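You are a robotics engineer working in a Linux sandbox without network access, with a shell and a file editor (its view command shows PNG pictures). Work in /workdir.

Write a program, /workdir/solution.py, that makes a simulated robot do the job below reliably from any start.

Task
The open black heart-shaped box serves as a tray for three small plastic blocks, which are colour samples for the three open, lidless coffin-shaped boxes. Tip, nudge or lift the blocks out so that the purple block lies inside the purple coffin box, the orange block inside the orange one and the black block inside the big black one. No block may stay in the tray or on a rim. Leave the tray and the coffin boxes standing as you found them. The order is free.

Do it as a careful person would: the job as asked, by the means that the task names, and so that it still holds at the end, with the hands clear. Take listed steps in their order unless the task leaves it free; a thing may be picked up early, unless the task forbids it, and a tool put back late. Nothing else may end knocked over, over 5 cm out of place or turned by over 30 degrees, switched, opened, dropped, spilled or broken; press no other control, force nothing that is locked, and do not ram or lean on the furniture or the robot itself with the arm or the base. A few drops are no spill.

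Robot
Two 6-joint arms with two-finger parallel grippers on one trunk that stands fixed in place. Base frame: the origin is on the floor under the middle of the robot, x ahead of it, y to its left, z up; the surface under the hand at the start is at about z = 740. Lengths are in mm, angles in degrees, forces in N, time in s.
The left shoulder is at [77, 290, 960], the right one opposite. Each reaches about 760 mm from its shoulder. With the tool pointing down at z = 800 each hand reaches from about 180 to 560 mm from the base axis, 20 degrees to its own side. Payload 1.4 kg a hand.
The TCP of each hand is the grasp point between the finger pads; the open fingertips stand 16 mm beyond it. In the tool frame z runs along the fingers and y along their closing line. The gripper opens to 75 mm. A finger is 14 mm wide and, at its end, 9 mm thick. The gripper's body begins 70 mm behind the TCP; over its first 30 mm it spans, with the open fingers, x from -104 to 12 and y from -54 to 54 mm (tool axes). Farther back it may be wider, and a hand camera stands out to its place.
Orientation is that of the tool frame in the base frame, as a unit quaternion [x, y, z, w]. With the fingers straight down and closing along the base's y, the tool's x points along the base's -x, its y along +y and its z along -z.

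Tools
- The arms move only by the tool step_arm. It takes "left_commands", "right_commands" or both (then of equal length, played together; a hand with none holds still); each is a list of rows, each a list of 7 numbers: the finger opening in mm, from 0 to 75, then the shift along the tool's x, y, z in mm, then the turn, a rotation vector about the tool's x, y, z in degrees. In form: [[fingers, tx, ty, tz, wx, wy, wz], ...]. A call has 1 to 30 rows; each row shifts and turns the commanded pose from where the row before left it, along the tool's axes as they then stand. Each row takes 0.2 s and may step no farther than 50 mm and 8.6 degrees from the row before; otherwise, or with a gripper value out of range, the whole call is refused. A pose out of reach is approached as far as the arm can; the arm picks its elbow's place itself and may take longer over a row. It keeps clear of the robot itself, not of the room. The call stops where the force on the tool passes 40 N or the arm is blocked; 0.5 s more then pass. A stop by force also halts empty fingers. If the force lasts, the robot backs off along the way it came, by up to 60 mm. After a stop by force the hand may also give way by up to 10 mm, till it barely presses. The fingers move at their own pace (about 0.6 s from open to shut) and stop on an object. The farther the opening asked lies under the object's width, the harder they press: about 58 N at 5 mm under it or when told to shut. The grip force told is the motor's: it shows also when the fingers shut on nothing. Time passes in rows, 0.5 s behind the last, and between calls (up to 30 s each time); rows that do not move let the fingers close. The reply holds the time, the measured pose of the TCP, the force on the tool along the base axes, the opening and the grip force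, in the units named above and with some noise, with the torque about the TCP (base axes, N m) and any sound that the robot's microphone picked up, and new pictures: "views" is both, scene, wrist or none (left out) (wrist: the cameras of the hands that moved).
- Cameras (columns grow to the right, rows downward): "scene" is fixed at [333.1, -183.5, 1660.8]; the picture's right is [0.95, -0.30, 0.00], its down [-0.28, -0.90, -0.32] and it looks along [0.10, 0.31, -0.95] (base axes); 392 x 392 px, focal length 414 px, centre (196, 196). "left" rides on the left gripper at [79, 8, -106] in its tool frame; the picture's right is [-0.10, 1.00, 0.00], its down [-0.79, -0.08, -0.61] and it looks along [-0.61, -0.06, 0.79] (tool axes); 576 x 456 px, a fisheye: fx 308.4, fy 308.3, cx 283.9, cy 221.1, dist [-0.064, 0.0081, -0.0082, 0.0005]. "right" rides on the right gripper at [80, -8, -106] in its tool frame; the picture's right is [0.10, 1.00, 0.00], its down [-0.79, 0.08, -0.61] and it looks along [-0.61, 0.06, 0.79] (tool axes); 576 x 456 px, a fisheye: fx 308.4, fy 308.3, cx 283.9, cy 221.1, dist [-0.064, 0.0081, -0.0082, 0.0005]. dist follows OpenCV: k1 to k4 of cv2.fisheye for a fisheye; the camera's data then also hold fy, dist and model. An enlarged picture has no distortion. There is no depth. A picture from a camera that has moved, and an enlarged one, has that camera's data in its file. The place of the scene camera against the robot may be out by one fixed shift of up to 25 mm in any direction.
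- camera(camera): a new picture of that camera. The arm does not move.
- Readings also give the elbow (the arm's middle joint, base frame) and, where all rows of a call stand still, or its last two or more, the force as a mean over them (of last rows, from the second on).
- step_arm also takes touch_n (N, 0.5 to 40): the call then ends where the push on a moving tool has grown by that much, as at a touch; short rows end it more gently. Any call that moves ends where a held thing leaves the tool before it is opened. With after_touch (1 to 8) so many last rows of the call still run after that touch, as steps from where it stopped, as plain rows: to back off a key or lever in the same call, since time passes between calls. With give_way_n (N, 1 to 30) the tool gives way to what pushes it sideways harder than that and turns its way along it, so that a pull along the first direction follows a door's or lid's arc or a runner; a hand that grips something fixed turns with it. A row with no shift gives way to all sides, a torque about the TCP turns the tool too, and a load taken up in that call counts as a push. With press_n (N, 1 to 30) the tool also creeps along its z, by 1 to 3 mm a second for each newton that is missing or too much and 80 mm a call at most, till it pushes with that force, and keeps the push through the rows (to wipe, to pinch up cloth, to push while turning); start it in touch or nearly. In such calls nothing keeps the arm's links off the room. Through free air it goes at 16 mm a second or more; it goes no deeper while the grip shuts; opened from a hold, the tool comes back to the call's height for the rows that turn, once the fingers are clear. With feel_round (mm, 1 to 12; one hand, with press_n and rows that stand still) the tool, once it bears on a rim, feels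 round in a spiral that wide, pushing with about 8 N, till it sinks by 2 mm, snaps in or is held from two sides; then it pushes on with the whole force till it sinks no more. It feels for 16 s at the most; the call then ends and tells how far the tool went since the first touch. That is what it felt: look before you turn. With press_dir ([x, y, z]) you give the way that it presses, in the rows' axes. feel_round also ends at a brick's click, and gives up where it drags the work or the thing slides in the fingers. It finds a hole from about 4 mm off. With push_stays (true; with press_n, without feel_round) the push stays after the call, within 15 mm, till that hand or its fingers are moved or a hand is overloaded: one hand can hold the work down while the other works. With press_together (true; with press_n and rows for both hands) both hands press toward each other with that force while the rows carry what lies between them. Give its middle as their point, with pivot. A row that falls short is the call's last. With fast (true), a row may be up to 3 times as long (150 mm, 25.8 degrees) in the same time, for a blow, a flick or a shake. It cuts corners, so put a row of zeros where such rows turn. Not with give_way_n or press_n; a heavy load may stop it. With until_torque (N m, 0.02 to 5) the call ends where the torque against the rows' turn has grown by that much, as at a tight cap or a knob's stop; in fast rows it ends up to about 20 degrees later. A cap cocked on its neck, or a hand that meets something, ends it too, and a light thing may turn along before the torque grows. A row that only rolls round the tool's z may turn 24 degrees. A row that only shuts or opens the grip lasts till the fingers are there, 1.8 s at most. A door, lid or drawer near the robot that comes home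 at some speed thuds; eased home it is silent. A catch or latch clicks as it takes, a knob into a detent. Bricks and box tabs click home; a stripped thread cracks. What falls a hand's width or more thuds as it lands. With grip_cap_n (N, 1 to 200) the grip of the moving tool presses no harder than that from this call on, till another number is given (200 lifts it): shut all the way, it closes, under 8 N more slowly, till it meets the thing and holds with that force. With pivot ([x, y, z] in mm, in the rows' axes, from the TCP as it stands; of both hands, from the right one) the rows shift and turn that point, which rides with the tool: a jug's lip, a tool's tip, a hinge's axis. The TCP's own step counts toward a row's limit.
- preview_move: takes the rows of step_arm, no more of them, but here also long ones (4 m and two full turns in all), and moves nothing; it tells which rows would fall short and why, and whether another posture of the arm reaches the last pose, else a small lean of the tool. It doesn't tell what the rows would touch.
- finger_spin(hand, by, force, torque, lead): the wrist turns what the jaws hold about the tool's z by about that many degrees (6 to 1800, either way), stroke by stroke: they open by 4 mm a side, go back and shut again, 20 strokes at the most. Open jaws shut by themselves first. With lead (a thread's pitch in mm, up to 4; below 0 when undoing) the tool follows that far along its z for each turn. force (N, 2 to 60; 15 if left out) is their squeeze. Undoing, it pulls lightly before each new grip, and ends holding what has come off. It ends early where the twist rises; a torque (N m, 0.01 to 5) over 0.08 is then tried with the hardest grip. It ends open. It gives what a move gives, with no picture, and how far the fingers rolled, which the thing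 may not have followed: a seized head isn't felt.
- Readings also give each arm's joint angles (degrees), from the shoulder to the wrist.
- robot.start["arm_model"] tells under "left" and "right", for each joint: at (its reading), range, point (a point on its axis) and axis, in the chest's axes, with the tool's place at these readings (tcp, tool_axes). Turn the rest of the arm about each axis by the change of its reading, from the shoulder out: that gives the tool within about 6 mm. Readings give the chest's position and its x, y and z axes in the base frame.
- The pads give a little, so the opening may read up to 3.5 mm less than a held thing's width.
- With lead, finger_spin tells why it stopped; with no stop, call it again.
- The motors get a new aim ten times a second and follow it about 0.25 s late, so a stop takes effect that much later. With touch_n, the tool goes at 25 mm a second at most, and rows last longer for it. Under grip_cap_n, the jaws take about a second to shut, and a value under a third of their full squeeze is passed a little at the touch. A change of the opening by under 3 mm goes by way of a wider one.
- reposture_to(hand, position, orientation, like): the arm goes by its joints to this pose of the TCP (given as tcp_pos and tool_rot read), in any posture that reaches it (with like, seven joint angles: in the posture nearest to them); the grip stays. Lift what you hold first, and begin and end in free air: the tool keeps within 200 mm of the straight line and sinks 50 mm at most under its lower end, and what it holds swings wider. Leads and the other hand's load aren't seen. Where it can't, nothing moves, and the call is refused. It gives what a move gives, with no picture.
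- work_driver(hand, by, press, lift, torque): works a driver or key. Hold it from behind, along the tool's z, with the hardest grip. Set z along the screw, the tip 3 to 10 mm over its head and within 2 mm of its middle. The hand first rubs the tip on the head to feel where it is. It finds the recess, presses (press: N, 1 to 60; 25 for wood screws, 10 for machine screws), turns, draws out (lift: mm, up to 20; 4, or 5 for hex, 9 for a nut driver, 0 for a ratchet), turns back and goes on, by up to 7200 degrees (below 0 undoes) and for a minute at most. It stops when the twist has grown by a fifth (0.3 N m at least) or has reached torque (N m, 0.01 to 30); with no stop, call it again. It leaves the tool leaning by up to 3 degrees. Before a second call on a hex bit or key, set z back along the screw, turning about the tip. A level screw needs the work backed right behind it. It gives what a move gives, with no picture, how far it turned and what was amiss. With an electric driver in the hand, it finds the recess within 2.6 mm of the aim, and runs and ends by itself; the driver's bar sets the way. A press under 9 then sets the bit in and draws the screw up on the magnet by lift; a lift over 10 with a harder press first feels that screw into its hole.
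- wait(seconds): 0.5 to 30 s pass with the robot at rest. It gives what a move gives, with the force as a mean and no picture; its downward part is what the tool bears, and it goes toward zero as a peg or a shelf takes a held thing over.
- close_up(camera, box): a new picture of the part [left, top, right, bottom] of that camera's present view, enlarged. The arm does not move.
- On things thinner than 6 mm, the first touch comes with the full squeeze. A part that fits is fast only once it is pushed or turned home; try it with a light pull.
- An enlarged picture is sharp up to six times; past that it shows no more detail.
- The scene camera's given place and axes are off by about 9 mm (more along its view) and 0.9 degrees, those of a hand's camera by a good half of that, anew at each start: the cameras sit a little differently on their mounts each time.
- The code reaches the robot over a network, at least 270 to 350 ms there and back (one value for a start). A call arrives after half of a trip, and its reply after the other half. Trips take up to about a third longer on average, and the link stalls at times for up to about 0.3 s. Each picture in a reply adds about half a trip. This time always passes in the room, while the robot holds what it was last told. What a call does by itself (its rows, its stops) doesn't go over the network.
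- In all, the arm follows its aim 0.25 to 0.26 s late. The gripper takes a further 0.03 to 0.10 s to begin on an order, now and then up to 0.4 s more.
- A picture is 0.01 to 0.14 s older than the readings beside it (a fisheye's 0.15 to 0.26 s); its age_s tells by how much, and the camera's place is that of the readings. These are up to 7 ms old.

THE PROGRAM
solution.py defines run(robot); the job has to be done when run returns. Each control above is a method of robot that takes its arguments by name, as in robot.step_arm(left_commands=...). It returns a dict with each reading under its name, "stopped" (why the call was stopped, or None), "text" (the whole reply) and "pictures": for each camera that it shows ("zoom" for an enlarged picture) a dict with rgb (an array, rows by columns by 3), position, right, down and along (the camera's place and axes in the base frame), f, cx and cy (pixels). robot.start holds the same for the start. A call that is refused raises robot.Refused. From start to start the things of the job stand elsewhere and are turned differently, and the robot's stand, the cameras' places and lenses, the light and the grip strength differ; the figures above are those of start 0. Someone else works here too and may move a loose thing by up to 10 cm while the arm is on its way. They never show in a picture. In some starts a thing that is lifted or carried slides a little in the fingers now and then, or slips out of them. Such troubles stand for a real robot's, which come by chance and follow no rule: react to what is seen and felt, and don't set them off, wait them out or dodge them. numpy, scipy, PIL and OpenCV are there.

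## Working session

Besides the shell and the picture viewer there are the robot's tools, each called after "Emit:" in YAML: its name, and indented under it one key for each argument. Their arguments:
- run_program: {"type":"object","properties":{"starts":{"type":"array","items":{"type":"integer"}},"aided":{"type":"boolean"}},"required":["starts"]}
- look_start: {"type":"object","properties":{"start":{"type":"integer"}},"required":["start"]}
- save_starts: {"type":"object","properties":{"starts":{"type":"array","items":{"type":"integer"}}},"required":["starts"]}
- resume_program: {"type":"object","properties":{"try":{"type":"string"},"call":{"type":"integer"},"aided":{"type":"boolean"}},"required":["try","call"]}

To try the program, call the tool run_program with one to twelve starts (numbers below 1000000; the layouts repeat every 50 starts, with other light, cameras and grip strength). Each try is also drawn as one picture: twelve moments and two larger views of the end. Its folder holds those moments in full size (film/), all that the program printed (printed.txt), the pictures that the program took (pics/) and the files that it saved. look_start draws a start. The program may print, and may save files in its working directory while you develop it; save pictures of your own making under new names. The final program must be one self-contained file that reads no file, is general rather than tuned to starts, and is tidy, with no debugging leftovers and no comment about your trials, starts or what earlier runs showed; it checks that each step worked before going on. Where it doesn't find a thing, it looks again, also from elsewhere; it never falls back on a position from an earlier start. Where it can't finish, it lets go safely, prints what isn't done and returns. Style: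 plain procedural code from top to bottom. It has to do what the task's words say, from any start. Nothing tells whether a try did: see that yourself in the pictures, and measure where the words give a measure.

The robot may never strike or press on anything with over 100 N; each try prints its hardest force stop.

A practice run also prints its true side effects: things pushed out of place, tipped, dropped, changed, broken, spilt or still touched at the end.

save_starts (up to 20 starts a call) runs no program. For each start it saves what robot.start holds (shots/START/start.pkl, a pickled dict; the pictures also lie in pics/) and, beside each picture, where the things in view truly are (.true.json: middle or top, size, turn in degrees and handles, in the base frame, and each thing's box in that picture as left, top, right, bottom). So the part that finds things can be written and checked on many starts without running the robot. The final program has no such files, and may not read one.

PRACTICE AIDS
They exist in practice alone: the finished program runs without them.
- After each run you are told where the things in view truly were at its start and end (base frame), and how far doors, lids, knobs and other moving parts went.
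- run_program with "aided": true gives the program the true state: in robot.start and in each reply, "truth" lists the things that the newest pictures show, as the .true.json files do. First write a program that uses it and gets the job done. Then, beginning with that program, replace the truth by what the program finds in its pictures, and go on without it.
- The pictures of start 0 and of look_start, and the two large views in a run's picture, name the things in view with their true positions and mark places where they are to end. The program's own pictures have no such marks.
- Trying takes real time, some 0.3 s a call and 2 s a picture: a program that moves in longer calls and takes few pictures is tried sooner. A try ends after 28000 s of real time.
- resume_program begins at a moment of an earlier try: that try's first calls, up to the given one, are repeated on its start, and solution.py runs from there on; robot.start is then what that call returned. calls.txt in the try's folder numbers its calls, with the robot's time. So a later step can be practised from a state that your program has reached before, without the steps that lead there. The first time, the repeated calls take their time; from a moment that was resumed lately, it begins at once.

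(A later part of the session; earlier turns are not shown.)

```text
The orange block is seen in its coffin box.
The black block is seen in its coffin box.

start 39: the program ran to its end; ended at 433 s after 138 calls; force stops 0; side effects: none; picture: runs/020_start39/film.png
truly, at the start (base frame, mm): broken-off print support middle [488.0, -21.0, 748.0], turned -45.0 degrees; coffin box middle [589.0, -124.0, 759.0], turned -45.0 degrees; broken-off print support middle [523.0, -28.0, 748.0], turned -45.0 degrees; small coffin box middle [604.0, 26.0, 755.0], turned -134.0 degrees; broken-off print support middle [495.0, -57.0, 748.0], turned -45.0 degrees; small coffin box middle [342.0, -135.0, 755.0], turned -66.0 degrees; tuck of the large white mailer box middle [551.0, -267.0, 806.0], turned to 86.0 degrees (shut 0.0, open 90.0); lid of the large white mailer box middle [554.0, -327.0, 817.0], turned to 192.4 degrees (shut 0.0, open 205.0); right dust flap of the large white mailer box middle [467.0, -434.0, 844.0], turned to 125.0 degrees (shut 0.0, open 200.0); heart box middle [496.0, -28.0, 761.0], turned -135.0 degrees; steel rod middle [563.0, -213.0, 744.0], turned -135.0 degrees; gridded measuring board middle [551.0, -388.0, 752.0], turned -130.0 degrees; large white mailer box middle [559.0, -432.0, 794.0], turned -177.0 degrees; left dust flap of the large white mailer box middle [640.0, -426.0, 848.0], turned to 96.0 degrees (shut 0.0, open 200.0); small coffin box lid middle [128.0, -478.0, 745.0], turned -135.0 degrees; pill case lid middle [719.0, -102.0, 759.0], turned to -0.0 degrees (shut 0.0, open 115.0)
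truly, at the end (base frame, mm): broken-off print support middle [603.0, -123.0, 748.0], turned -49.0 degrees; coffin box middle [589.0, -124.0, 759.0], turned -45.0 degrees; broken-off print support middle [613.0, 11.0, 748.0], turned -115.0 degrees; small coffin box middle [604.0, 26.0, 755.0], turned -135.0 degrees; broken-off print support middle [341.0, -133.0, 748.0], turned 12.0 degrees; small coffin box middle [342.0, -135.0, 755.0], turned -66.0 degrees; right dust flap of the large white mailer box middle [467.0, -434.0, 844.0], turned to 125.0 degrees (shut 0.0, open 200.0); lid of the large white mailer box middle [554.0, -327.0, 817.0], turned to 192.4 degrees (shut 0.0, open 205.0); tuck of the large white mailer box middle [551.0, -267.0, 806.0], turned to 86.0 degrees (shut 0.0, open 90.0); large white mailer box middle [559.0, -432.0, 794.0], turned -177.0 degrees; gridded measuring board middle [551.0, -388.0, 752.0], turned -130.0 degrees; small coffin box lid middle [128.0, -478.0, 745.0], turned -135.0 degrees; right dust flap of the brown mailer box middle [412.0, -618.0, 810.0], turned to 96.0 degrees (shut 0.0, open 200.0); tuck of the brown mailer box middle [503.0, -622.0, 884.0], turned to 78.0 degrees (shut 0.0, open 90.0); left dust flap of the large white mailer box middle [640.0, -426.0, 848.0], turned to 96.0 degrees (shut 0.0, open 200.0); steel rod middle [563.0, -213.0, 744.0], turned -135.0 degrees
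truly, parts that move: tuck of the large white mailer box turns from 0 (shut) to 90 (open) degrees: 86 at the start, 86 to 86 on the way, 86 at the end; lid of the large white mailer box turns from 0 (shut) to 205 (open) degrees: 192.4 at the start, 192.4 to 192.4 on the way, 192.4 at the end; right dust flap of the large white mailer box turns from 0 (shut) to 200 (open) degrees: 125 at the start, 125 to 125 on the way, 125 at the end; left dust flap of the large white mailer box turns from 0 (shut) to 200 (open) degrees: 96 at the start, 96 to 96 on the way, 96 at the end; pill case lid turns from 0 (shut) to 115 (open) degrees: -0 at the start, -0 to -0 on the way, -0 at the end; right dust flap of the brown mailer box turns from 0 (shut) to 200 (open) degrees: 96 at the start, 96 to 96 on the way, 96 at the end; tuck of the brown mailer box turns from 0 (shut) to 90 (open) degrees: 78 at the start, 78 to 78 on the way, 78 at the end; power key of the postal scale slides from 0 (shut) to 2 (open) mm: -0 at the start, -0 to -0 on the way, -0 at the end
The purple block is seen in its coffin box.
The orange block is seen in its coffin box.
The black block is seen in its coffin box.

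start 40: the program ran to its end; ended at 333 s after 120 calls; force stops 0; side effects: none; picture: runs/020_start40/film.png
truly, at the start (base frame, mm): broken-off print support middle [453.0, 14.0, 748.0], turned -45.0 degrees; coffin box middle [554.0, -89.0, 759.0], turned -45.0 degrees; broken-off print support middle [488.0, 7.0, 748.0], turned -45.0 degrees; small coffin box middle [553.0, 88.0, 755.0], turned -135.0 degrees; broken-off print support middle [460.0, -21.0, 748.0], turned -45.0 degrees; small coffin box middle [292.0, -114.0, 755.0], turned -20.0 degrees; heart box middle [461.0, 8.0, 761.0], turned -135.0 degrees; tuck of the large white mailer box middle [515.0, -232.0, 806.0], turned to 86.0 degrees (shut 0.0, open 90.0); lid of the large white mailer box middle [518.0, -291.0, 817.0], turned to 192.4 degrees (shut 0.0, open 205.0); steel rod middle [528.0, -178.0, 744.0], turned -135.0 degrees; right dust flap of the large white mailer box middle [432.0, -399.0, 844.0], turned to 125.0 degrees (shut 0.0, open 200.0); sticky note pack middle [641.0, 132.0, 744.0], turned -135.0 degrees; gridded measuring board middle [516.0, -352.0, 752.0], turned -130.0 degrees; large white mailer box middle [523.0, -396.0, 794.0], turned -177.0 degrees; ghost earrings on card middle [657.0, 183.0, 747.0], turned -135.0 degrees; skull charm middle [676.0, 80.0, 743.0], turned -135.0 degrees
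truly, at the end (base frame, mm): broken-off print support middle [578.0, -74.0, 748.0], turned -29.0 degrees; coffin box middle [554.0, -89.0, 759.0], turned -45.0 degrees; broken-off print support middle [565.0, 78.0, 748.0], turned -29.0 degrees; small coffin box middle [553.0, 88.0, 755.0], turned -135.0 degrees; broken-off print support middle [298.0, -95.0, 748.0], turned -79.0 degrees; small coffin box middle [292.0, -113.0, 755.0], turned -20.0 degrees; right dust flap of the large white mailer box middle [432.0, -399.0, 844.0], turned to 125.0 degrees (shut 0.0, open 200.0); lid of the large white mailer box middle [518.0, -291.0, 817.0], turned to 192.4 degrees (shut 0.0, open 205.0); tuck of the large white mailer box middle [515.0, -232.0, 806.0], turned to 86.0 degrees (shut 0.0, open 90.0); large white mailer box middle [523.0, -396.0, 794.0], turned -177.0 degrees; tuck of the brown mailer box middle [468.0, -586.0, 884.0], turned to 78.0 degrees (shut 0.0, open 90.0); right dust flap of the brown mailer box middle [377.0, -582.0, 810.0], turned to 96.0 degrees (shut 0.0, open 200.0); gridded measuring board middle [516.0, -352.0, 752.0], turned -130.0 degrees; left dust flap of the large white mailer box middle [605.0, -391.0, 848.0], turned to 96.0 degrees (shut 0.0, open 200.0); lid of the brown mailer box middle [461.0, -593.0, 834.0], turned to 104.0 degrees (shut 0.0, open 205.0); power key of the postal scale middle [226.0, -572.0, 759.0], slid to -0.0 (shut 0.0, open 2.0)
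truly, parts that move: tuck of the large white mailer box turns from 0 (shut) to 90 (open) degrees: 86 at the start, 86 to 86 on the way, 86 at the end; lid of the large white mailer box turns from 0 (shut) to 205 (open) degrees: 192.4 at the start, 192.4 to 192.4 on the way, 192.4 at the end; right dust flap of the large white mailer box turns from 0 (shut) to 200 (open) degrees: 125 at the start, 125 to 125 on the way, 125 at the end; left dust flap of the large white mailer box turns from 0 (shut) to 200 (open) degrees: 96 at the start, 96 to 96 on the way, 96 at the end; pill case lid turns from 0 (shut) to 115 (open) degrees: -0 at the start, -0 to -0 on the way, -0 at the end; tuck of the brown mailer box turns from 0 (shut) to 90 (open) degrees: 78 at the start, 78 to 78 on the way, 78 at the end; right dust flap of the brown mailer box turns from 0 (shut) to 200 (open) degrees: 96 at the start, 96 to 96 on the way, 96 at the end; lid of the brown mailer box turns from 0 (shut) to 205 (open) degrees: 104 at the start, 104 to 104 on the way, 104 at the end
The purple block is seen in its coffin box.
The orange block is seen in its coffin box.
The black block is seen in its coffin box.

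start 41: the program ran to its end; ended at 323 s after 107 calls; force stops 0; side effects: none; picture: runs/020_start41/film.png
truly, at the start (base frame, mm): broken-off print support middle [488.0, 50.0, 748.0], turned -45.0 degrees; coffin box middle [621.0, -57.0, 759.0], turned -126.0 degrees; broken-off print support middle [523.0, 43.0, 748.0], turned -45.0 degrees; small coffin box middle [575.0, 159.0, 755.0], turned -134.0 degrees; broken-off print support middle [495.0, 14.0, 748.0], turned -45.0 degrees; small coffin box middle [379.0, -67.0, 755.0], turned -17.0 degrees; heart box middle [496.0, 43.0, 761.0], turned -135.0 degrees; right dust flap of the large white mailer box middle [467.0, -363.0, 844.0], turned to 125.0 degrees (shut 0.0, open 200.0); tuck of the large white mailer box middle [551.0, -196.0, 806.0], turned to 86.0 degrees (shut 0.0, open 90.0); lid of the large white mailer box middle [554.0, -256.0, 817.0], turned to 192.4 degrees (shut 0.0, open 205.0); sticky note pack middle [676.0, 167.0, 744.0], turned -135.0 degrees; ghost earrings on card middle [692.0, 218.0, 747.0], turned -135.0 degrees; steel rod middle [563.0, -142.0, 744.0], turned -135.0 degrees; small coffin box lid middle [128.0, -407.0, 745.0], turned -135.0 degrees; skull charm middle [711.0, 116.0, 743.0], turned -135.0 degrees
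truly, at the end (base frame, mm): broken-off print support middle [627.0, -49.0, 748.0], turned -24.0 degrees; coffin box middle [621.0, -57.0, 759.0], turned -126.0 degrees; broken-off print support middle [589.0, 146.0, 748.0], turned -39.0 degrees; small coffin box middle [575.0, 159.0, 755.0], turned -134.0 degrees; broken-off print support middle [380.0, -49.0, 749.0], turned -30.0 degrees; small coffin box middle [378.0, -66.0, 755.0], turned -16.0 degrees; right dust flap of the large white mailer box middle [467.0, -363.0, 844.0], turned to 125.0 degrees (shut 0.0, open 200.0); right dust flap of the brown mailer box middle [412.0, -547.0, 810.0], turned to 96.0 degrees (shut 0.0, open 200.0); tuck of the brown mailer box middle [503.0, -551.0, 884.0], turned to 78.0 degrees (shut 0.0, open 90.0); lid of the large white mailer box middle [554.0, -256.0, 817.0], turned to 192.4 degrees (shut 0.0, open 205.0); power key of the postal scale middle [261.0, -537.0, 759.0], slid to -0.0 (shut 0.0, open 2.0); large white mailer box middle [559.0, -361.0, 794.0], turned -177.0 degrees; small coffin box lid middle [128.0, -407.0, 745.0], turned -135.0 degrees; lid of the brown mailer box middle [496.0, -558.0, 834.0], turned to 104.0 degrees (shut 0.0, open 205.0); tuck of the large white mailer box middle [551.0, -196.0, 806.0], turned to 86.0 degrees (shut 0.0, open 90.0); gridded measuring board middle [551.0, -317.0, 752.0], turned -130.0 degrees
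truly, parts that move: right dust flap of the large white mailer box turns from 0 (shut) to 200 (open) degrees: 125 at the start, 125 to 125 on the way, 125 at the end; tuck of the large white mailer box turns from 0 (shut) to 90 (open) degrees: 86 at the start, 86 to 86 on the way, 86 at the end; lid of the large white mailer box turns from 0 (shut) to 205 (open) degrees: 192.4 at the start, 192.4 to 192.4 on the way, 192.4 at the end; right dust flap of the brown mailer box turns from 0 (shut) to 200 (open) degrees: 96 at the start, 96 to 96 on the way, 96 at the end; tuck of the brown mailer box turns from 0 (shut) to 90 (open) degrees: 78 at the start, 78 to 78 on the way, 78 at the end; power key of the postal scale slides from 0 (shut) to 2 (open) mm: -0 at the start, -0 to -0 on the way, -0 at the end; lid of the brown mailer box turns from 0 (shut) to 205 (open) degrees: 104 at the start, 104 to 104 on the way, 104 at the end; pill case lid turns from 0 (shut) to 115 (open) degrees: -0 at the start, -0 to -0 on the way, -0 at the end
The purple block is seen in its coffin box.
The orange block is seen in its coffin box.
The black block is seen in its coffin box.

start 42: the program ran to its end; ended at 332 s after 101 calls; force stops 0; side effects: none; picture: runs/020_start42/film.png
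truly, at the start (base frame, mm): broken-off print support middle [453.0, 14.0, 748.0], turned -45.0 degrees; coffin box middle [554.0, -89.0, 759.0], turned -45.0 degrees; broken-off print support middle [488.0, 7.0, 748.0], turned -45.0 degrees; small coffin box middle [570.0, 77.0, 755.0], turned 59.0 degrees; broken-off print support middle [460.0, -21.0, 748.0], turned -45.0 degrees; small coffin box middle [284.0, -134.0, 755.0], turned -87.0 degrees; heart box middle [461.0, 8.0, 761.0], turned -135.0 degrees; tuck of the large white mailer box middle [515.0, -232.0, 806.0], turned to 86.0 degrees (shut 0.0, open 90.0); lid of the large white mailer box middle [518.0, -291.0, 817.0], turned to 192.4 degrees (shut 0.0, open 205.0); steel rod middle [528.0, -178.0, 744.0], turned -135.0 degrees; right dust flap of the large white mailer box middle [432.0, -399.0, 844.0], turned to 125.0 degrees (shut 0.0, open 200.0); gridded measuring board middle [516.0, -352.0, 752.0], turned -130.0 degrees; sticky note pack middle [641.0, 132.0, 744.0], turned -135.0 degrees; large white mailer box middle [523.0, -396.0, 794.0], turned -177.0 degrees; ghost earrings on card middle [657.0, 183.0, 747.0], turned -135.0 degrees; left dust flap of the large white mailer box middle [605.0, -391.0, 848.0], turned to 96.0 degrees (shut 0.0, open 200.0)
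truly, at the end (base frame, mm): broken-off print support middle [579.0, -81.0, 748.0], turned -41.0 degrees; coffin box middle [554.0, -89.0, 759.0], turned -45.0 degrees; broken-off print support middle [558.0, 88.0, 748.0], turned -28.0 degrees; small coffin box middle [571.0, 78.0, 755.0], turned 59.0 degrees; broken-off print support middle [277.0, -129.0, 748.0], turned -33.0 degrees; small coffin box middle [284.0, -134.0, 755.0], turned -87.0 degrees; right dust flap of the large white mailer box middle [432.0, -399.0, 844.0], turned to 125.0 degrees (shut 0.0, open 200.0); lid of the large white mailer box middle [518.0, -291.0, 817.0], turned to 192.4 degrees (shut 0.0, open 205.0); tuck of the large white mailer box middle [515.0, -232.0, 806.0], turned to 86.0 degrees (shut 0.0, open 90.0); large white mailer box middle [523.0, -396.0, 794.0], turned -177.0 degrees; tuck of the brown mailer box middle [468.0, -586.0, 884.0], turned to 78.0 degrees (shut 0.0, open 90.0); right dust flap of the brown mailer box middle [377.0, -582.0, 810.0], turned to 96.0 degrees (shut 0.0, open 200.0); gridded measuring board middle [516.0, -352.0, 752.0], turned -130.0 degrees; left dust flap of the large white mailer box middle [605.0, -391.0, 848.0], turned to 96.0 degrees (shut 0.0, open 200.0); lid of the brown mailer box middle [461.0, -593.0, 834.0], turned to 104.0 degrees (shut 0.0, open 205.0); power key of the postal scale middle [226.0, -572.0, 759.0], slid to -0.0 (shut 0.0, open 2.0)
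truly, parts that move: tuck of the large white mailer box turns from 0 (shut) to 90 (open) degrees: 86 at the start, 86 to 86 on the way, 86 at the end; lid of the large white mailer box turns from 0 (shut) to 205 (open) degrees: 192.4 at the start, 192.4 to 192.4 on the way, 192.4 at the end; right dust flap of the large white mailer box turns from 0 (shut) to 200 (open) degrees: 125 at the start, 125 to 125 on the way, 125 at the end; left dust flap of the large white mailer box turns from 0 (shut) to 200 (open) degrees: 96 at the start, 96 to 96 on the way, 96 at the end; pill case lid turns from 0 (shut) to 115 (open) degrees: -0 at the start, -0 to -0 on the way, -0 at the end; tuck of the brown mailer box turns from 0 (shut) to 90 (open) degrees: 78 at the start, 78 to 78 on the way, 78 at the end; right dust flap of the brown mailer box turns from 0 (shut) to 200 (open) degrees: 96 at the start, 96 to 96 on the way, 96 at the end; lid of the brown mailer box turns from 0 (shut) to 205 (open) degrees: 104 at the start, 104 to 104 on the way, 104 at the end
The purple block is seen in its coffin box.
The orange block is seen in its coffin box.
The black block is seen in its coffin box.

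start 43: the program ran to its end; ended at 363 s after 121 calls; force stops 0; side effects: none; picture: runs/020_start43/film.png
truly, at the start (base frame, mm): broken-off print support middle [488.0, 50.0, 748.0], turned -45.0 degrees; coffin box middle [589.0, -53.0, 759.0], turned -45.0 degrees; broken-off print support middle [523.0, 43.0, 748.0], turned -45.0 degrees; small coffin box middle [617.0, 80.0, 755.0], turned 51.0 degrees; broken-off print support middle [495.0, 14.0, 748.0], turned -45.0 degrees; small coffin box middle [366.0, -84.0, 755.0], turned 142.0 degrees; tuck of the large white mailer box middle [551.0, -196.0, 806.0], turned to 86.0 degrees (shut 0.0, open 90.0); heart box middle [496.0, 43.0, 761.0], turned -135.0 degrees; right dust flap of the large white mailer box middle [467.0, -363.0, 844.0], turned to 125.0 degrees (shut 0.0, open 200.0); lid of the large white mailer box middle [554.0, -256.0, 817.0], turned to 192.4 degrees (shut 0.0, open 205.0); steel rod middle [563.0, -142.0, 744.0], turned -135.0 degrees; gridded measuring board middle [551.0, -317.0, 752.0], turned -130.0 degrees; large white mailer box middle [559.0, -361.0, 794.0], turned -177.0 degrees; small coffin box lid middle [128.0, -407.0, 745.0], turned -135.0 degrees; left dust flap of the large white mailer box middle [640.0, -355.0, 848.0], turned to 96.0 degrees (shut 0.0, open 200.0); sticky note pack middle [676.0, 167.0, 744.0], turned -135.0 degrees
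truly, at the end (base frame, mm): broken-off print support middle [609.0, -37.0, 748.0], turned -70.0 degrees; coffin box middle [589.0, -53.0, 759.0], turned -45.0 degrees; broken-off print support middle [609.0, 91.0, 748.0], turned 0.0 degrees; small coffin box middle [617.0, 80.0, 755.0], turned 51.0 degrees; broken-off print support middle [368.0, -78.0, 748.0], turned -124.0 degrees; small coffin box middle [366.0, -84.0, 755.0], turned 142.0 degrees; right dust flap of the large white mailer box middle [467.0, -363.0, 844.0], turned to 125.0 degrees (shut 0.0, open 200.0); right dust flap of the brown mailer box middle [412.0, -547.0, 810.0], turned to 96.0 degrees (shut 0.0, open 200.0); lid of the large white mailer box middle [554.0, -256.0, 817.0], turned to 192.4 degrees (shut 0.0, open 205.0); tuck of the brown mailer box middle [503.0, -551.0, 884.0], turned to 78.0 degrees (shut 0.0, open 90.0); power key of the postal scale middle [261.0, -537.0, 759.0], slid to -0.0 (shut 0.0, open 2.0); large white mailer box middle [559.0, -361.0, 794.0], turned -177.0 degrees; small coffin box lid middle [128.0, -407.0, 745.0], turned -135.0 degrees; tuck of the large white mailer box middle [551.0, -196.0, 806.0], turned to 86.0 degrees (shut 0.0, open 90.0); lid of the brown mailer box middle [496.0, -558.0, 834.0], turned to 104.0 degrees (shut 0.0, open 205.0); gridded measuring board middle [551.0, -317.0, 752.0], turned -130.0 degrees
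truly, parts that move: tuck of the large white mailer box turns from 0 (shut) to 90 (open) degrees: 86 at the start, 86 to 86 on the way, 86 at the end; right dust flap of the large white mailer box turns from 0 (shut) to 200 (open) degrees: 125 at the start, 125 to 125 on the way, 125 at the end; lid of the large white mailer box turns from 0 (shut) to 205 (open) degrees: 192.4 at the start, 192.4 to 192.4 on the way, 192.4 at the end; left dust flap of the large white mailer box turns from 0 (shut) to 200 (open) degrees: 96 at the start, 96 to 96 on the way, 96 at the end; right dust flap of the brown mailer box turns from 0 (shut) to 200 (open) degrees: 96 at the start, 96 to 96 on the way, 96 at the end; tuck of the brown mailer box turns from 0 (shut) to 90 (open) degrees: 78 at the start, 78 to 78 on the way, 78 at the end; power key of the postal scale slides from 0 (shut) to 2 (open) mm: -0 at the start, -0 to -0 on the way, -0 at the end; lid of the brown mailer box turns from 0 (shut) to 205 (open) degrees: 104 at the start, 104 to 104 on the way, 104 at the end
The purple block is seen in its coffin box.
The orange block is seen in its coffin box.
The black block is seen in its coffin box.

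start 44: the program ran to its end; ended at 316 s after 103 calls; force stops 0; side effects: none; picture: runs/020_start44/film.png
truly, at the start (base frame, mm): broken-off print support middle [453.0, 14.0, 748.0], turned -45.0 degrees; coffin box middle [588.0, -87.0, 759.0], turned -139.0 degrees; broken-off print support middle [488.0, 7.0, 748.0], turned -45.0 degrees; small coffin box middle [566.0, 73.0, 755.0], turned 32.0 degrees; broken-off print support middle [460.0, -21.0, 748.0], turned -45.0 degrees; small coffin box middle [287.0, -148.0, 755.0], turned 93.0 degrees; tuck of the large white mailer box middle [515.0, -232.0, 806.0], turned to 86.0 degrees (shut 0.0, open 90.0); heart box middle [461.0, 8.0, 761.0], turned -135.0 degrees; lid of the large white mailer box middle [518.0, -291.0, 817.0], turned to 192.4 degrees (shut 0.0, open 205.0); right dust flap of the large white mailer box middle [432.0, -399.0, 844.0], turned to 125.0 degrees (shut 0.0, open 200.0); steel rod middle [528.0, -178.0, 744.0], turned -135.0 degrees; gridded measuring board middle [516.0, -352.0, 752.0], turned -130.0 degrees; large white mailer box middle [523.0, -396.0, 794.0], turned -177.0 degrees; sticky note pack middle [641.0, 132.0, 744.0], turned -135.0 degrees; left dust flap of the large white mailer box middle [605.0, -391.0, 848.0], turned to 96.0 degrees (shut 0.0, open 200.0); ghost earrings on card middle [657.0, 183.0, 747.0], turned -135.0 degrees
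truly, at the end (base frame, mm): broken-off print support middle [592.0, -80.0, 748.0], turned -39.0 degrees; coffin box middle [588.0, -87.0, 759.0], turned -139.0 degrees; broken-off print support middle [563.0, 81.0, 748.0], turned -54.0 degrees; small coffin box middle [566.0, 73.0, 755.0], turned 32.0 degrees; broken-off print support middle [265.0, -143.0, 748.0], turned -4.0 degrees; small coffin box middle [287.0, -148.0, 755.0], turned 93.0 degrees; right dust flap of the large white mailer box middle [432.0, -399.0, 844.0], turned to 125.0 degrees (shut 0.0, open 200.0); lid of the large white mailer box middle [518.0, -291.0, 817.0], turned to 192.4 degrees (shut 0.0, open 205.0); tuck of the large white mailer box middle [515.0, -232.0, 806.0], turned to 86.0 degrees (shut 0.0, open 90.0); large white mailer box middle [523.0, -396.0, 794.0], turned -177.0 degrees; tuck of the brown mailer box middle [468.0, -586.0, 884.0], turned to 78.0 degrees (shut 0.0, open 90.0); right dust flap of the brown mailer box middle [377.0, -582.0, 810.0], turned to 96.0 degrees (shut 0.0, open 200.0); gridded measuring board middle [516.0, -352.0, 752.0], turned -130.0 degrees; left dust flap of the large white mailer box middle [605.0, -391.0, 848.0], turned to 96.0 degrees (shut 0.0, open 200.0); lid of the brown mailer box middle [461.0, -593.0, 834.0], turned to 104.0 degrees (shut 0.0, open 205.0); power key of the postal scale middle [226.0, -572.0, 759.0], slid to -0.0 (shut 0.0, open 2.0)
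truly, parts that move: tuck of the large white mailer box turns from 0 (shut) to 90 (open) degrees: 86 at the start, 86 to 86 on the way, 86 at the end; lid of the large white mailer box turns from 0 (shut) to 205 (open) degrees: 192.4 at the start, 192.4 to 192.4 on the way, 192.4 at the end; right dust flap of the large white mailer box turns from 0 (shut) to 200 (open) degrees: 125 at the start, 125 to 125 on the way, 125 at the end; left dust flap of the large white mailer box turns from 0 (shut) to 200 (open) degrees: 96 at the start, 96 to 96 on the way, 96 at the end; pill case lid turns from 0 (shut) to 115 (open) degrees: -0 at the start, -0 to -0 on the way, -0 at the end; tuck of the brown mailer box turns from 0 (shut) to 90 (open) degrees: 78 at the start, 78 to 78 on the way, 78 at the end; right dust flap of the brown mailer box turns from 0 (shut) to 200 (open) degrees: 96 at the start, 96 to 96 on the way, 96 at the end; lid of the brown mailer box turns from 0 (shut) to 205 (open) degrees: 104 at the start, 104 to 104 on the way, 104 at the end
The purple block is seen in its coffin box.
The orange block is seen in its coffin box.
The black block is seen in its coffin box.

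start 45: the program ran to its end; ended at 335 s after 105 calls; force stops 0; side effects: none; picture: runs/020_start45/film.png
truly, at the start (base frame, mm): broken-off print support middle [523.0, 85.0, 748.0], turned -45.0 degrees; coffin box middle [625.0, -18.0, 759.0], turned -45.0 degrees; broken-off print support middle [559.0, 78.0, 748.0], turned -45.0 degrees; small coffin box middle [643.0, 145.0, 755.0], turned 45.0 degrees; broken-off print support middle [530.0, 50.0, 748.0], turned -45.0 degrees; small coffin box middle [407.0, -61.0, 755.0], turned -47.0 degrees; heart box middle [531.0, 78.0, 761.0], turned -135.0 degrees; tuck of the large white mailer box middle [586.0, -161.0, 806.0], turned to 86.0 degrees (shut 0.0, open 90.0); right dust flap of the large white mailer box middle [502.0, -328.0, 844.0], turned to 125.0 degrees (shut 0.0, open 200.0); lid of the large white mailer box middle [589.0, -220.0, 817.0], turned to 192.4 degrees (shut 0.0, open 205.0); small coffin box lid middle [164.0, -372.0, 745.0], turned -135.0 degrees; steel rod middle [599.0, -107.0, 744.0], turned -135.0 degrees
truly, at the end (base frame, mm): broken-off print support middle [646.0, -13.0, 748.0], turned -36.0 degrees; coffin box middle [625.0, -18.0, 759.0], turned -45.0 degrees; broken-off print support middle [627.0, 151.0, 748.0], turned -90.0 degrees; small coffin box middle [643.0, 145.0, 755.0], turned 45.0 degrees; broken-off print support middle [420.0, -45.0, 748.0], turned -56.0 degrees; small coffin box middle [407.0, -61.0, 755.0], turned -47.0 degrees; right dust flap of the large white mailer box middle [502.0, -328.0, 844.0], turned to 125.0 degrees (shut 0.0, open 200.0); right dust flap of the brown mailer box middle [447.0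, -512.0, 810.0], turned to 96.0 degrees (shut 0.0, open 200.0); power key of the postal scale middle [296.0, -501.0, 759.0], slid to -0.0 (shut 0.0, open 2.0); small coffin box lid middle [164.0, -372.0, 745.0], turned -135.0 degrees; tuck of the brown mailer box middle [538.0, -516.0, 884.0], turned to 78.0 degrees (shut 0.0, open 90.0); lid of the brown mailer box middle [532.0, -522.0, 834.0], turned to 104.0 degrees (shut 0.0, open 205.0); lid of the large white mailer box middle [589.0, -220.0, 817.0], turned to 192.4 degrees (shut 0.0, open 205.0); large white mailer box middle [594.0, -326.0, 794.0], turned -177.0 degrees; small coffin box lid middle [90.0, -445.0, 745.0], turned -135.0 degrees; postal scale tare button middle [219.0, -579.0, 759.0], slid to -0.0 (shut 0.0, open 2.0)
truly, parts that move: tuck of the large white mailer box turns from 0 (shut) to 90 (open) degrees: 86 at the start, 86 to 86 on the way, 86 at the end; right dust flap of the large white mailer box turns from 0 (shut) to 200 (open) degrees: 125 at the start, 125 to 125 on the way, 125 at the end; lid of the large white mailer box turns from 0 (shut) to 205 (open) degrees: 192.4 at the start, 192.4 to 192.4 on the way, 192.4 at the end; right dust flap of the brown mailer box turns from 0 (shut) to 200 (open) degrees: 96 at the start, 96 to 96 on the way, 96 at the end; power key of the postal scale slides from 0 (shut) to 2 (open) mm: -0 at the start, -0 to -0 on the way, -0 at the end; tuck of the brown mailer box turns from 0 (shut) to 90 (open) degrees: 78 at the start, 78 to 78 on the way, 78 at the end; lid of the brown mailer box turns from 0 (shut) to 205 (open) degrees: 104 at the start, 104 to 104 on the way, 104 at the end; postal scale tare button slides from 0 (shut) to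 2 (open) mm: -0 at the start, -0 to -0 on the way, -0 at the end
The purple block is seen in its coffin box.
The orange block is seen in its coffin box.
The black block is seen in its coffin box.
```

```bash
cd /workdir/runs && python - <<'E'
from PIL import Image, ImageDraw
import glob
m=Image.new('RGB',(1600,4*330))
for k,s in enumerate(range(36,46)):
    f=sorted(glob.glob('020_start%d/film/*.png'%s))[-1]
    i=Image.open(f).convert('RGB').crop((200,180,490,360)).resize((532,330),Image.LANCZOS)
    i=i.point(lambda v:int(255*(v/255)**0.7))
    ImageDraw.Draw(i).text((4,4),str(s),fill=(255,255,0))
    m.paste(i,(533*(k%3),330*(k//3)))
m.save('/workdir/m.png')
E
head -30 020_start39/calls.txt | cut -c1-200; for s in $(seq 36 45); do echo $s reposture $(grep -c reposture 020_start$s/calls.txt); done
```

```text
1 1.6 s reposture_to
2 3.0 s reposture_to
3 3.4 s camera
4 5.2 s close_up
5 7.0 s close_up
6 8.9 s close_up
7 11.2 s close_up
8 28.3 s step_arm
9 30.4 s step_arm
10 30.8 s camera
11 31.5 s close_up
12 32.1 s camera
13 42.8 s step_arm
14 44.9 s step_arm
15 45.3 s camera
16 46.5 s close_up
17 57.8 s step_arm
18 60.0 s step_arm
19 63.5 s step_arm
20 65.6 s step_arm
21 67.8 s step_arm
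22 68.2 s camera
23 71.4 s step_arm
24 73.5 s step_arm
25 73.9 s camera
26 78.2 s step_arm
27 81.3 s step_arm
28 87.1 s step_arm
29 87.4 s camera
30 94.0 s step_arm
36 reposture 5
37 reposture 5
38 reposture 5
39 reposture 6
40 reposture 5
41 reposture 5
42 reposture 5
43 reposture 5
44 reposture 5
45 reposture 5
```

View /workdir/m.png

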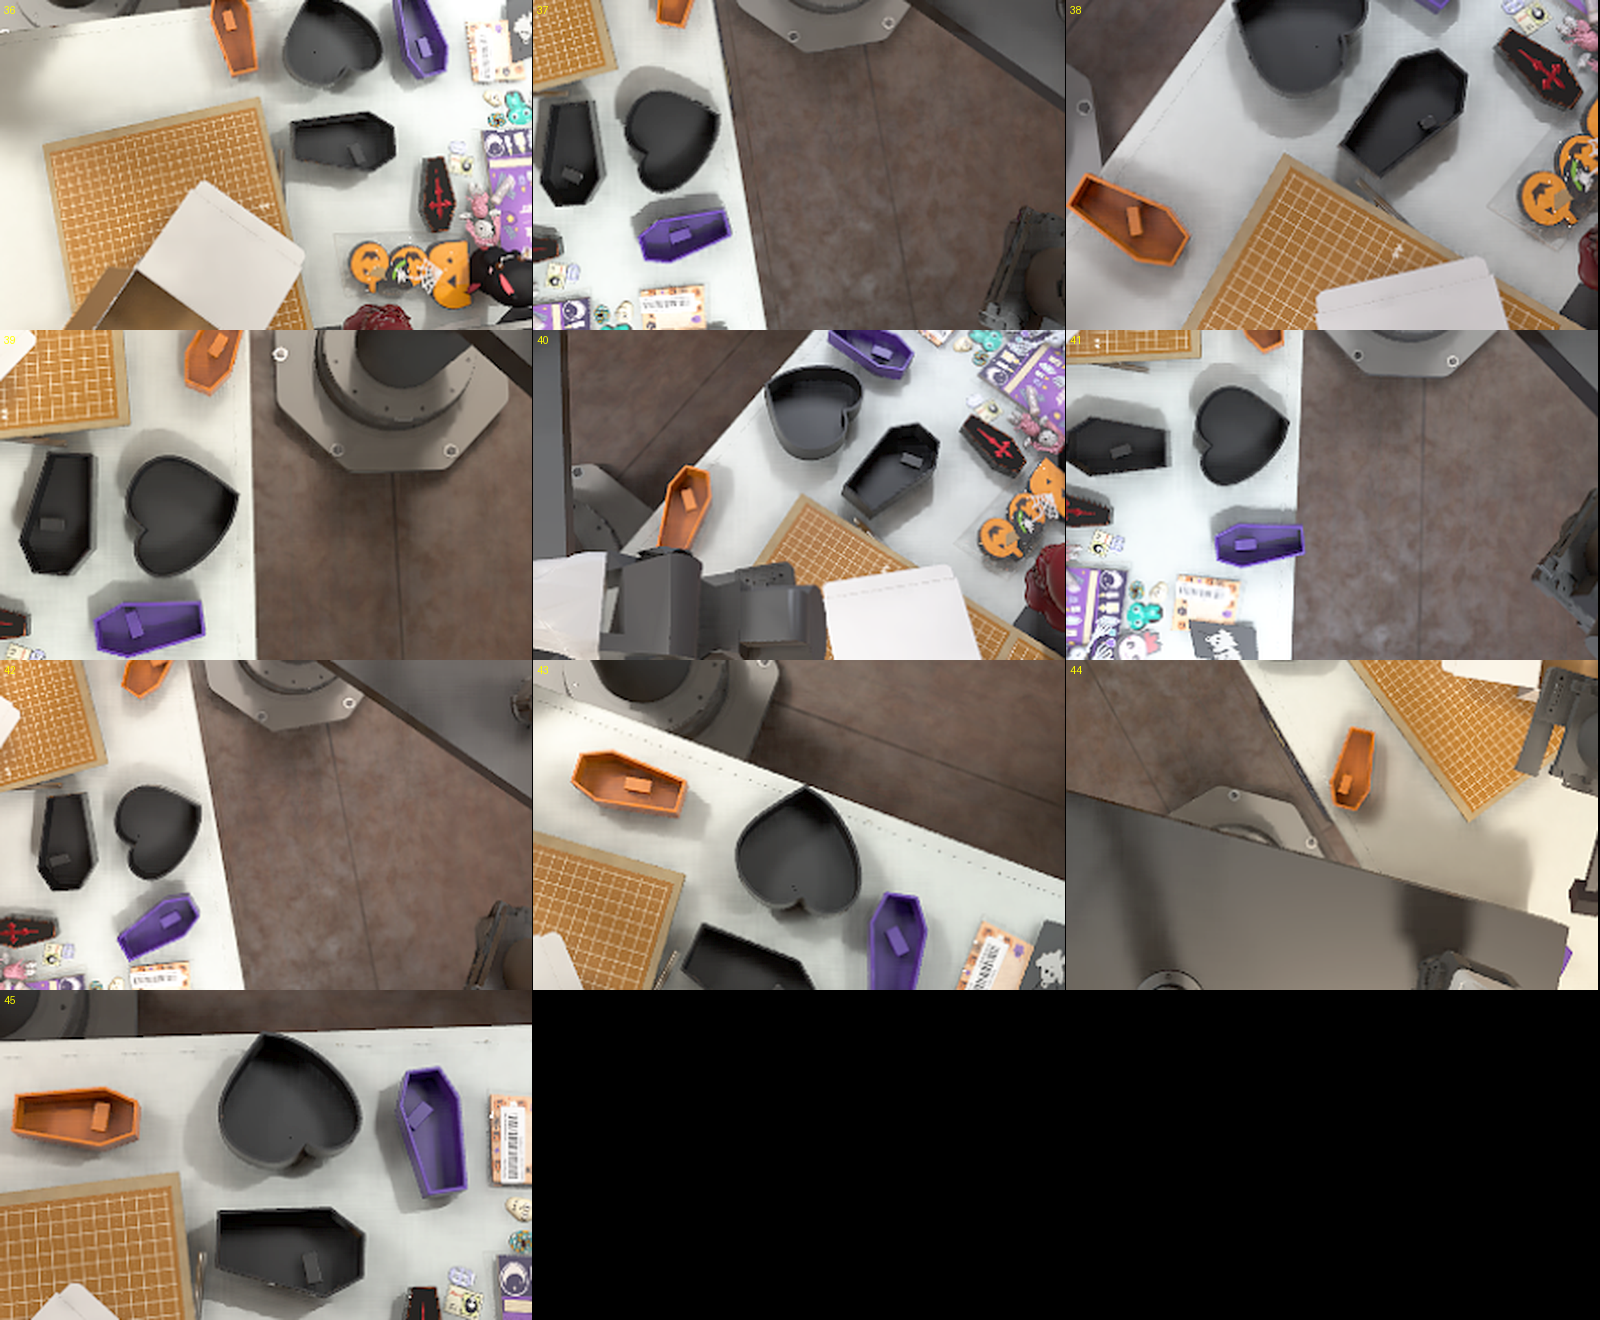

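```bash
cd /workdir/runs && awk '{printf "%s:%s ", $1, substr($4,1,2)} END{print ""}' 020_start39/calls.txt; ls 020_start39/pics | grep png | tr '\n' ' '; python - <<'E'
from PIL import Image, ImageDraw
import glob
m=Image.new('RGB',(1600,400))
for k,s in enumerate((44,37,41,42)):
    f=sorted(glob.glob('020_start%d/film/*.png'%s))[-1]
    i=Image.open(f).convert('RGB').crop((120,0,520,400))
    i=i.point(lambda v:int(255*(v/255)**0.7))
    ImageDraw.Draw(i).text((4,4),str(s),fill=(255,255,0))
    m.paste(i,(400*k,0))
m.save('/workdir/m.png')
E
```

```text
1:re 2:re 3:ca 4:cl 5:cl 6:cl 7:cl 8:st 9:st 10:ca 11:cl 12:ca 13:st 14:st 15:ca 16:cl 17:st 18:st 19:st 20:st 21:st 22:ca 23:st 24:st 25:ca 26:st 27:st 28:st 29:ca 30:st 31:st 32:st 33:ca 34:st 35:st 36:ca 37:st 38:st 39:st 40:st 41:re 42:ca 43:cl 44:cl 45:cl 46:cl 47:st 48:ca 49:cl 50:st 51:st 52:st 53:st 54:st 55:ca 56:st 57:ca 58:st 59:st 60:st 61:st 62:st 63:ca 64:st 65:st 66:st 67:ca 68:st 69:st 70:st 71:re 72:ca 73:cl 74:cl 75:cl 76:cl 77:st 78:ca 79:cl 80:st 81:st 82:st 83:st 84:st 85:st 86:st 87:ca 88:st 89:st 90:ca 91:st 92:st 93:st 94:st 95:st 96:st 97:re 98:ca 99:cl 100:cl 101:cl 102:cl 103:st 104:ca 105:cl 106:st 107:st 108:st 109:st 110:st 111:st 112:st 113:ca 114:st 115:ca 116:st 117:st 118:st 119:ca 120:st 121:st 122:st 123:st 124:st 125:st 126:ca 127:st 128:st 129:st 130:st 131:st 132:st 133:re 134:ca 135:cl 136:cl 137:cl 138:cl 
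000_left.png 000_right.png 000_scene.png 003_scene.png 004_zoom.png 005_zoom.png 006_zoom.png 008_zoom.png 012_left.png 013_zoom.png 014_left.png 018_left.png 019_zoom.png 027_left.png 031_left.png 037_left.png 043_left.png 047_left.png 055_scene.png 056_zoom.png 057_zoom.png 058_zoom.png 059_zoom.png 063_left.png 064_zoom.png 072_left.png 074_left.png 082_left.png 087_left.png 093_scene.png 094_zoom.png 095_zoom.png 096_zoom.png 097_zoom.png 100_left.png 101_zoom.png 110_left.png 114_left.png 123_scene.png 124_zoom.png 125_zoom.png 126_zoom.png 127_zoom.png 130_left.png 131_zoom.png 140_left.png 142_left.png 147_left.png 154_left.png 163_scene.png 164_zoom.png 165_zoom.png 166_zoom.png 167_zoom.png 
```

View /workdir/m.png

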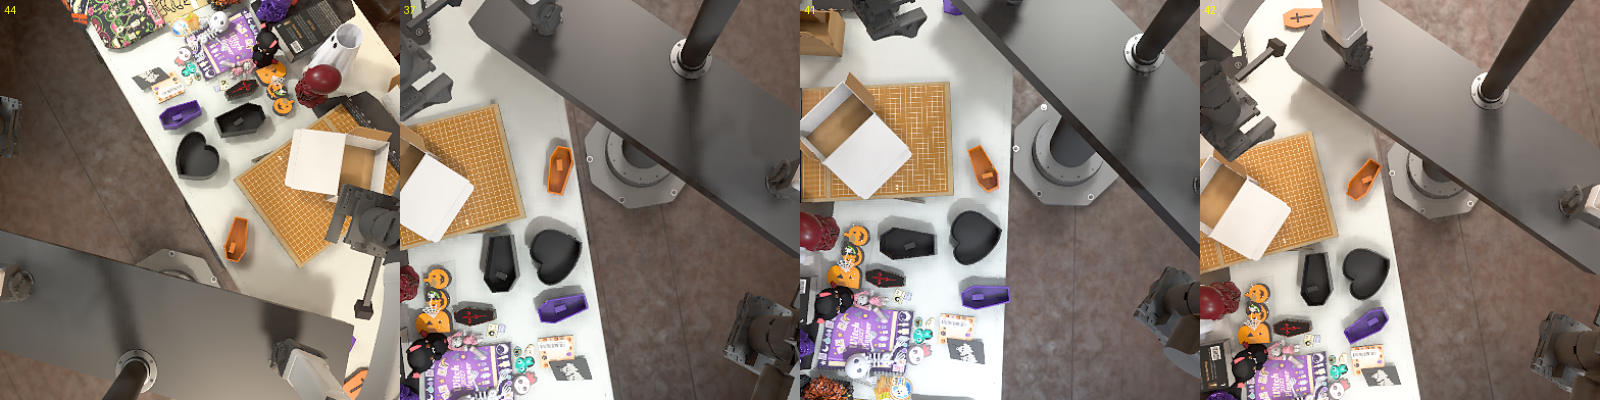

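```bash
cd /workdir/runs/020_start39 && sed -n 77,97p calls.txt | tr '\n' ';'; python - <<'E'
from PIL import Image, ImageDraw
m=Image.new('RGB',(1500,800))
for k,s in enumerate(('094_zoom','101_zoom','110_left','114_left','124_zoom','142_left')):
    i=Image.open('pics/%s.png'%s).convert('RGB')
    if 'left' in s: i=i.crop((150,110,430,334))
    i=i.resize((int(400*i.width/i.height),400),Image.LANCZOS).point(lambda v:int(255*(v/255)**0.55))
    ImageDraw.Draw(i).text((4,4),s,fill=(255,255,0))
    m.paste(i,(500*(k%3),400*(k//3)))
m.save('/workdir/m.png')
E
```

```text
77 259.8 s step_arm;78 260.1 s camera;79 261.3 s close_up;80 271.8 s step_arm;81 274.3 s step_arm;82 276.6 s step_arm;83 278.9 s step_arm;84 281.2 s step_arm;85 283.5 s step_arm;86 287.0 s step_arm;87 287.4 s camera;88 290.5 s step_arm;89 292.7 s step_arm;90 293.1 s camera;91 296.9 s step_arm;92 299.0 s step_arm;93 301.0 s step_arm;94 303.1 s step_arm;95 305.4 s step_arm;96 309.2 s step_arm;97 310.7 s reposture_to;
```

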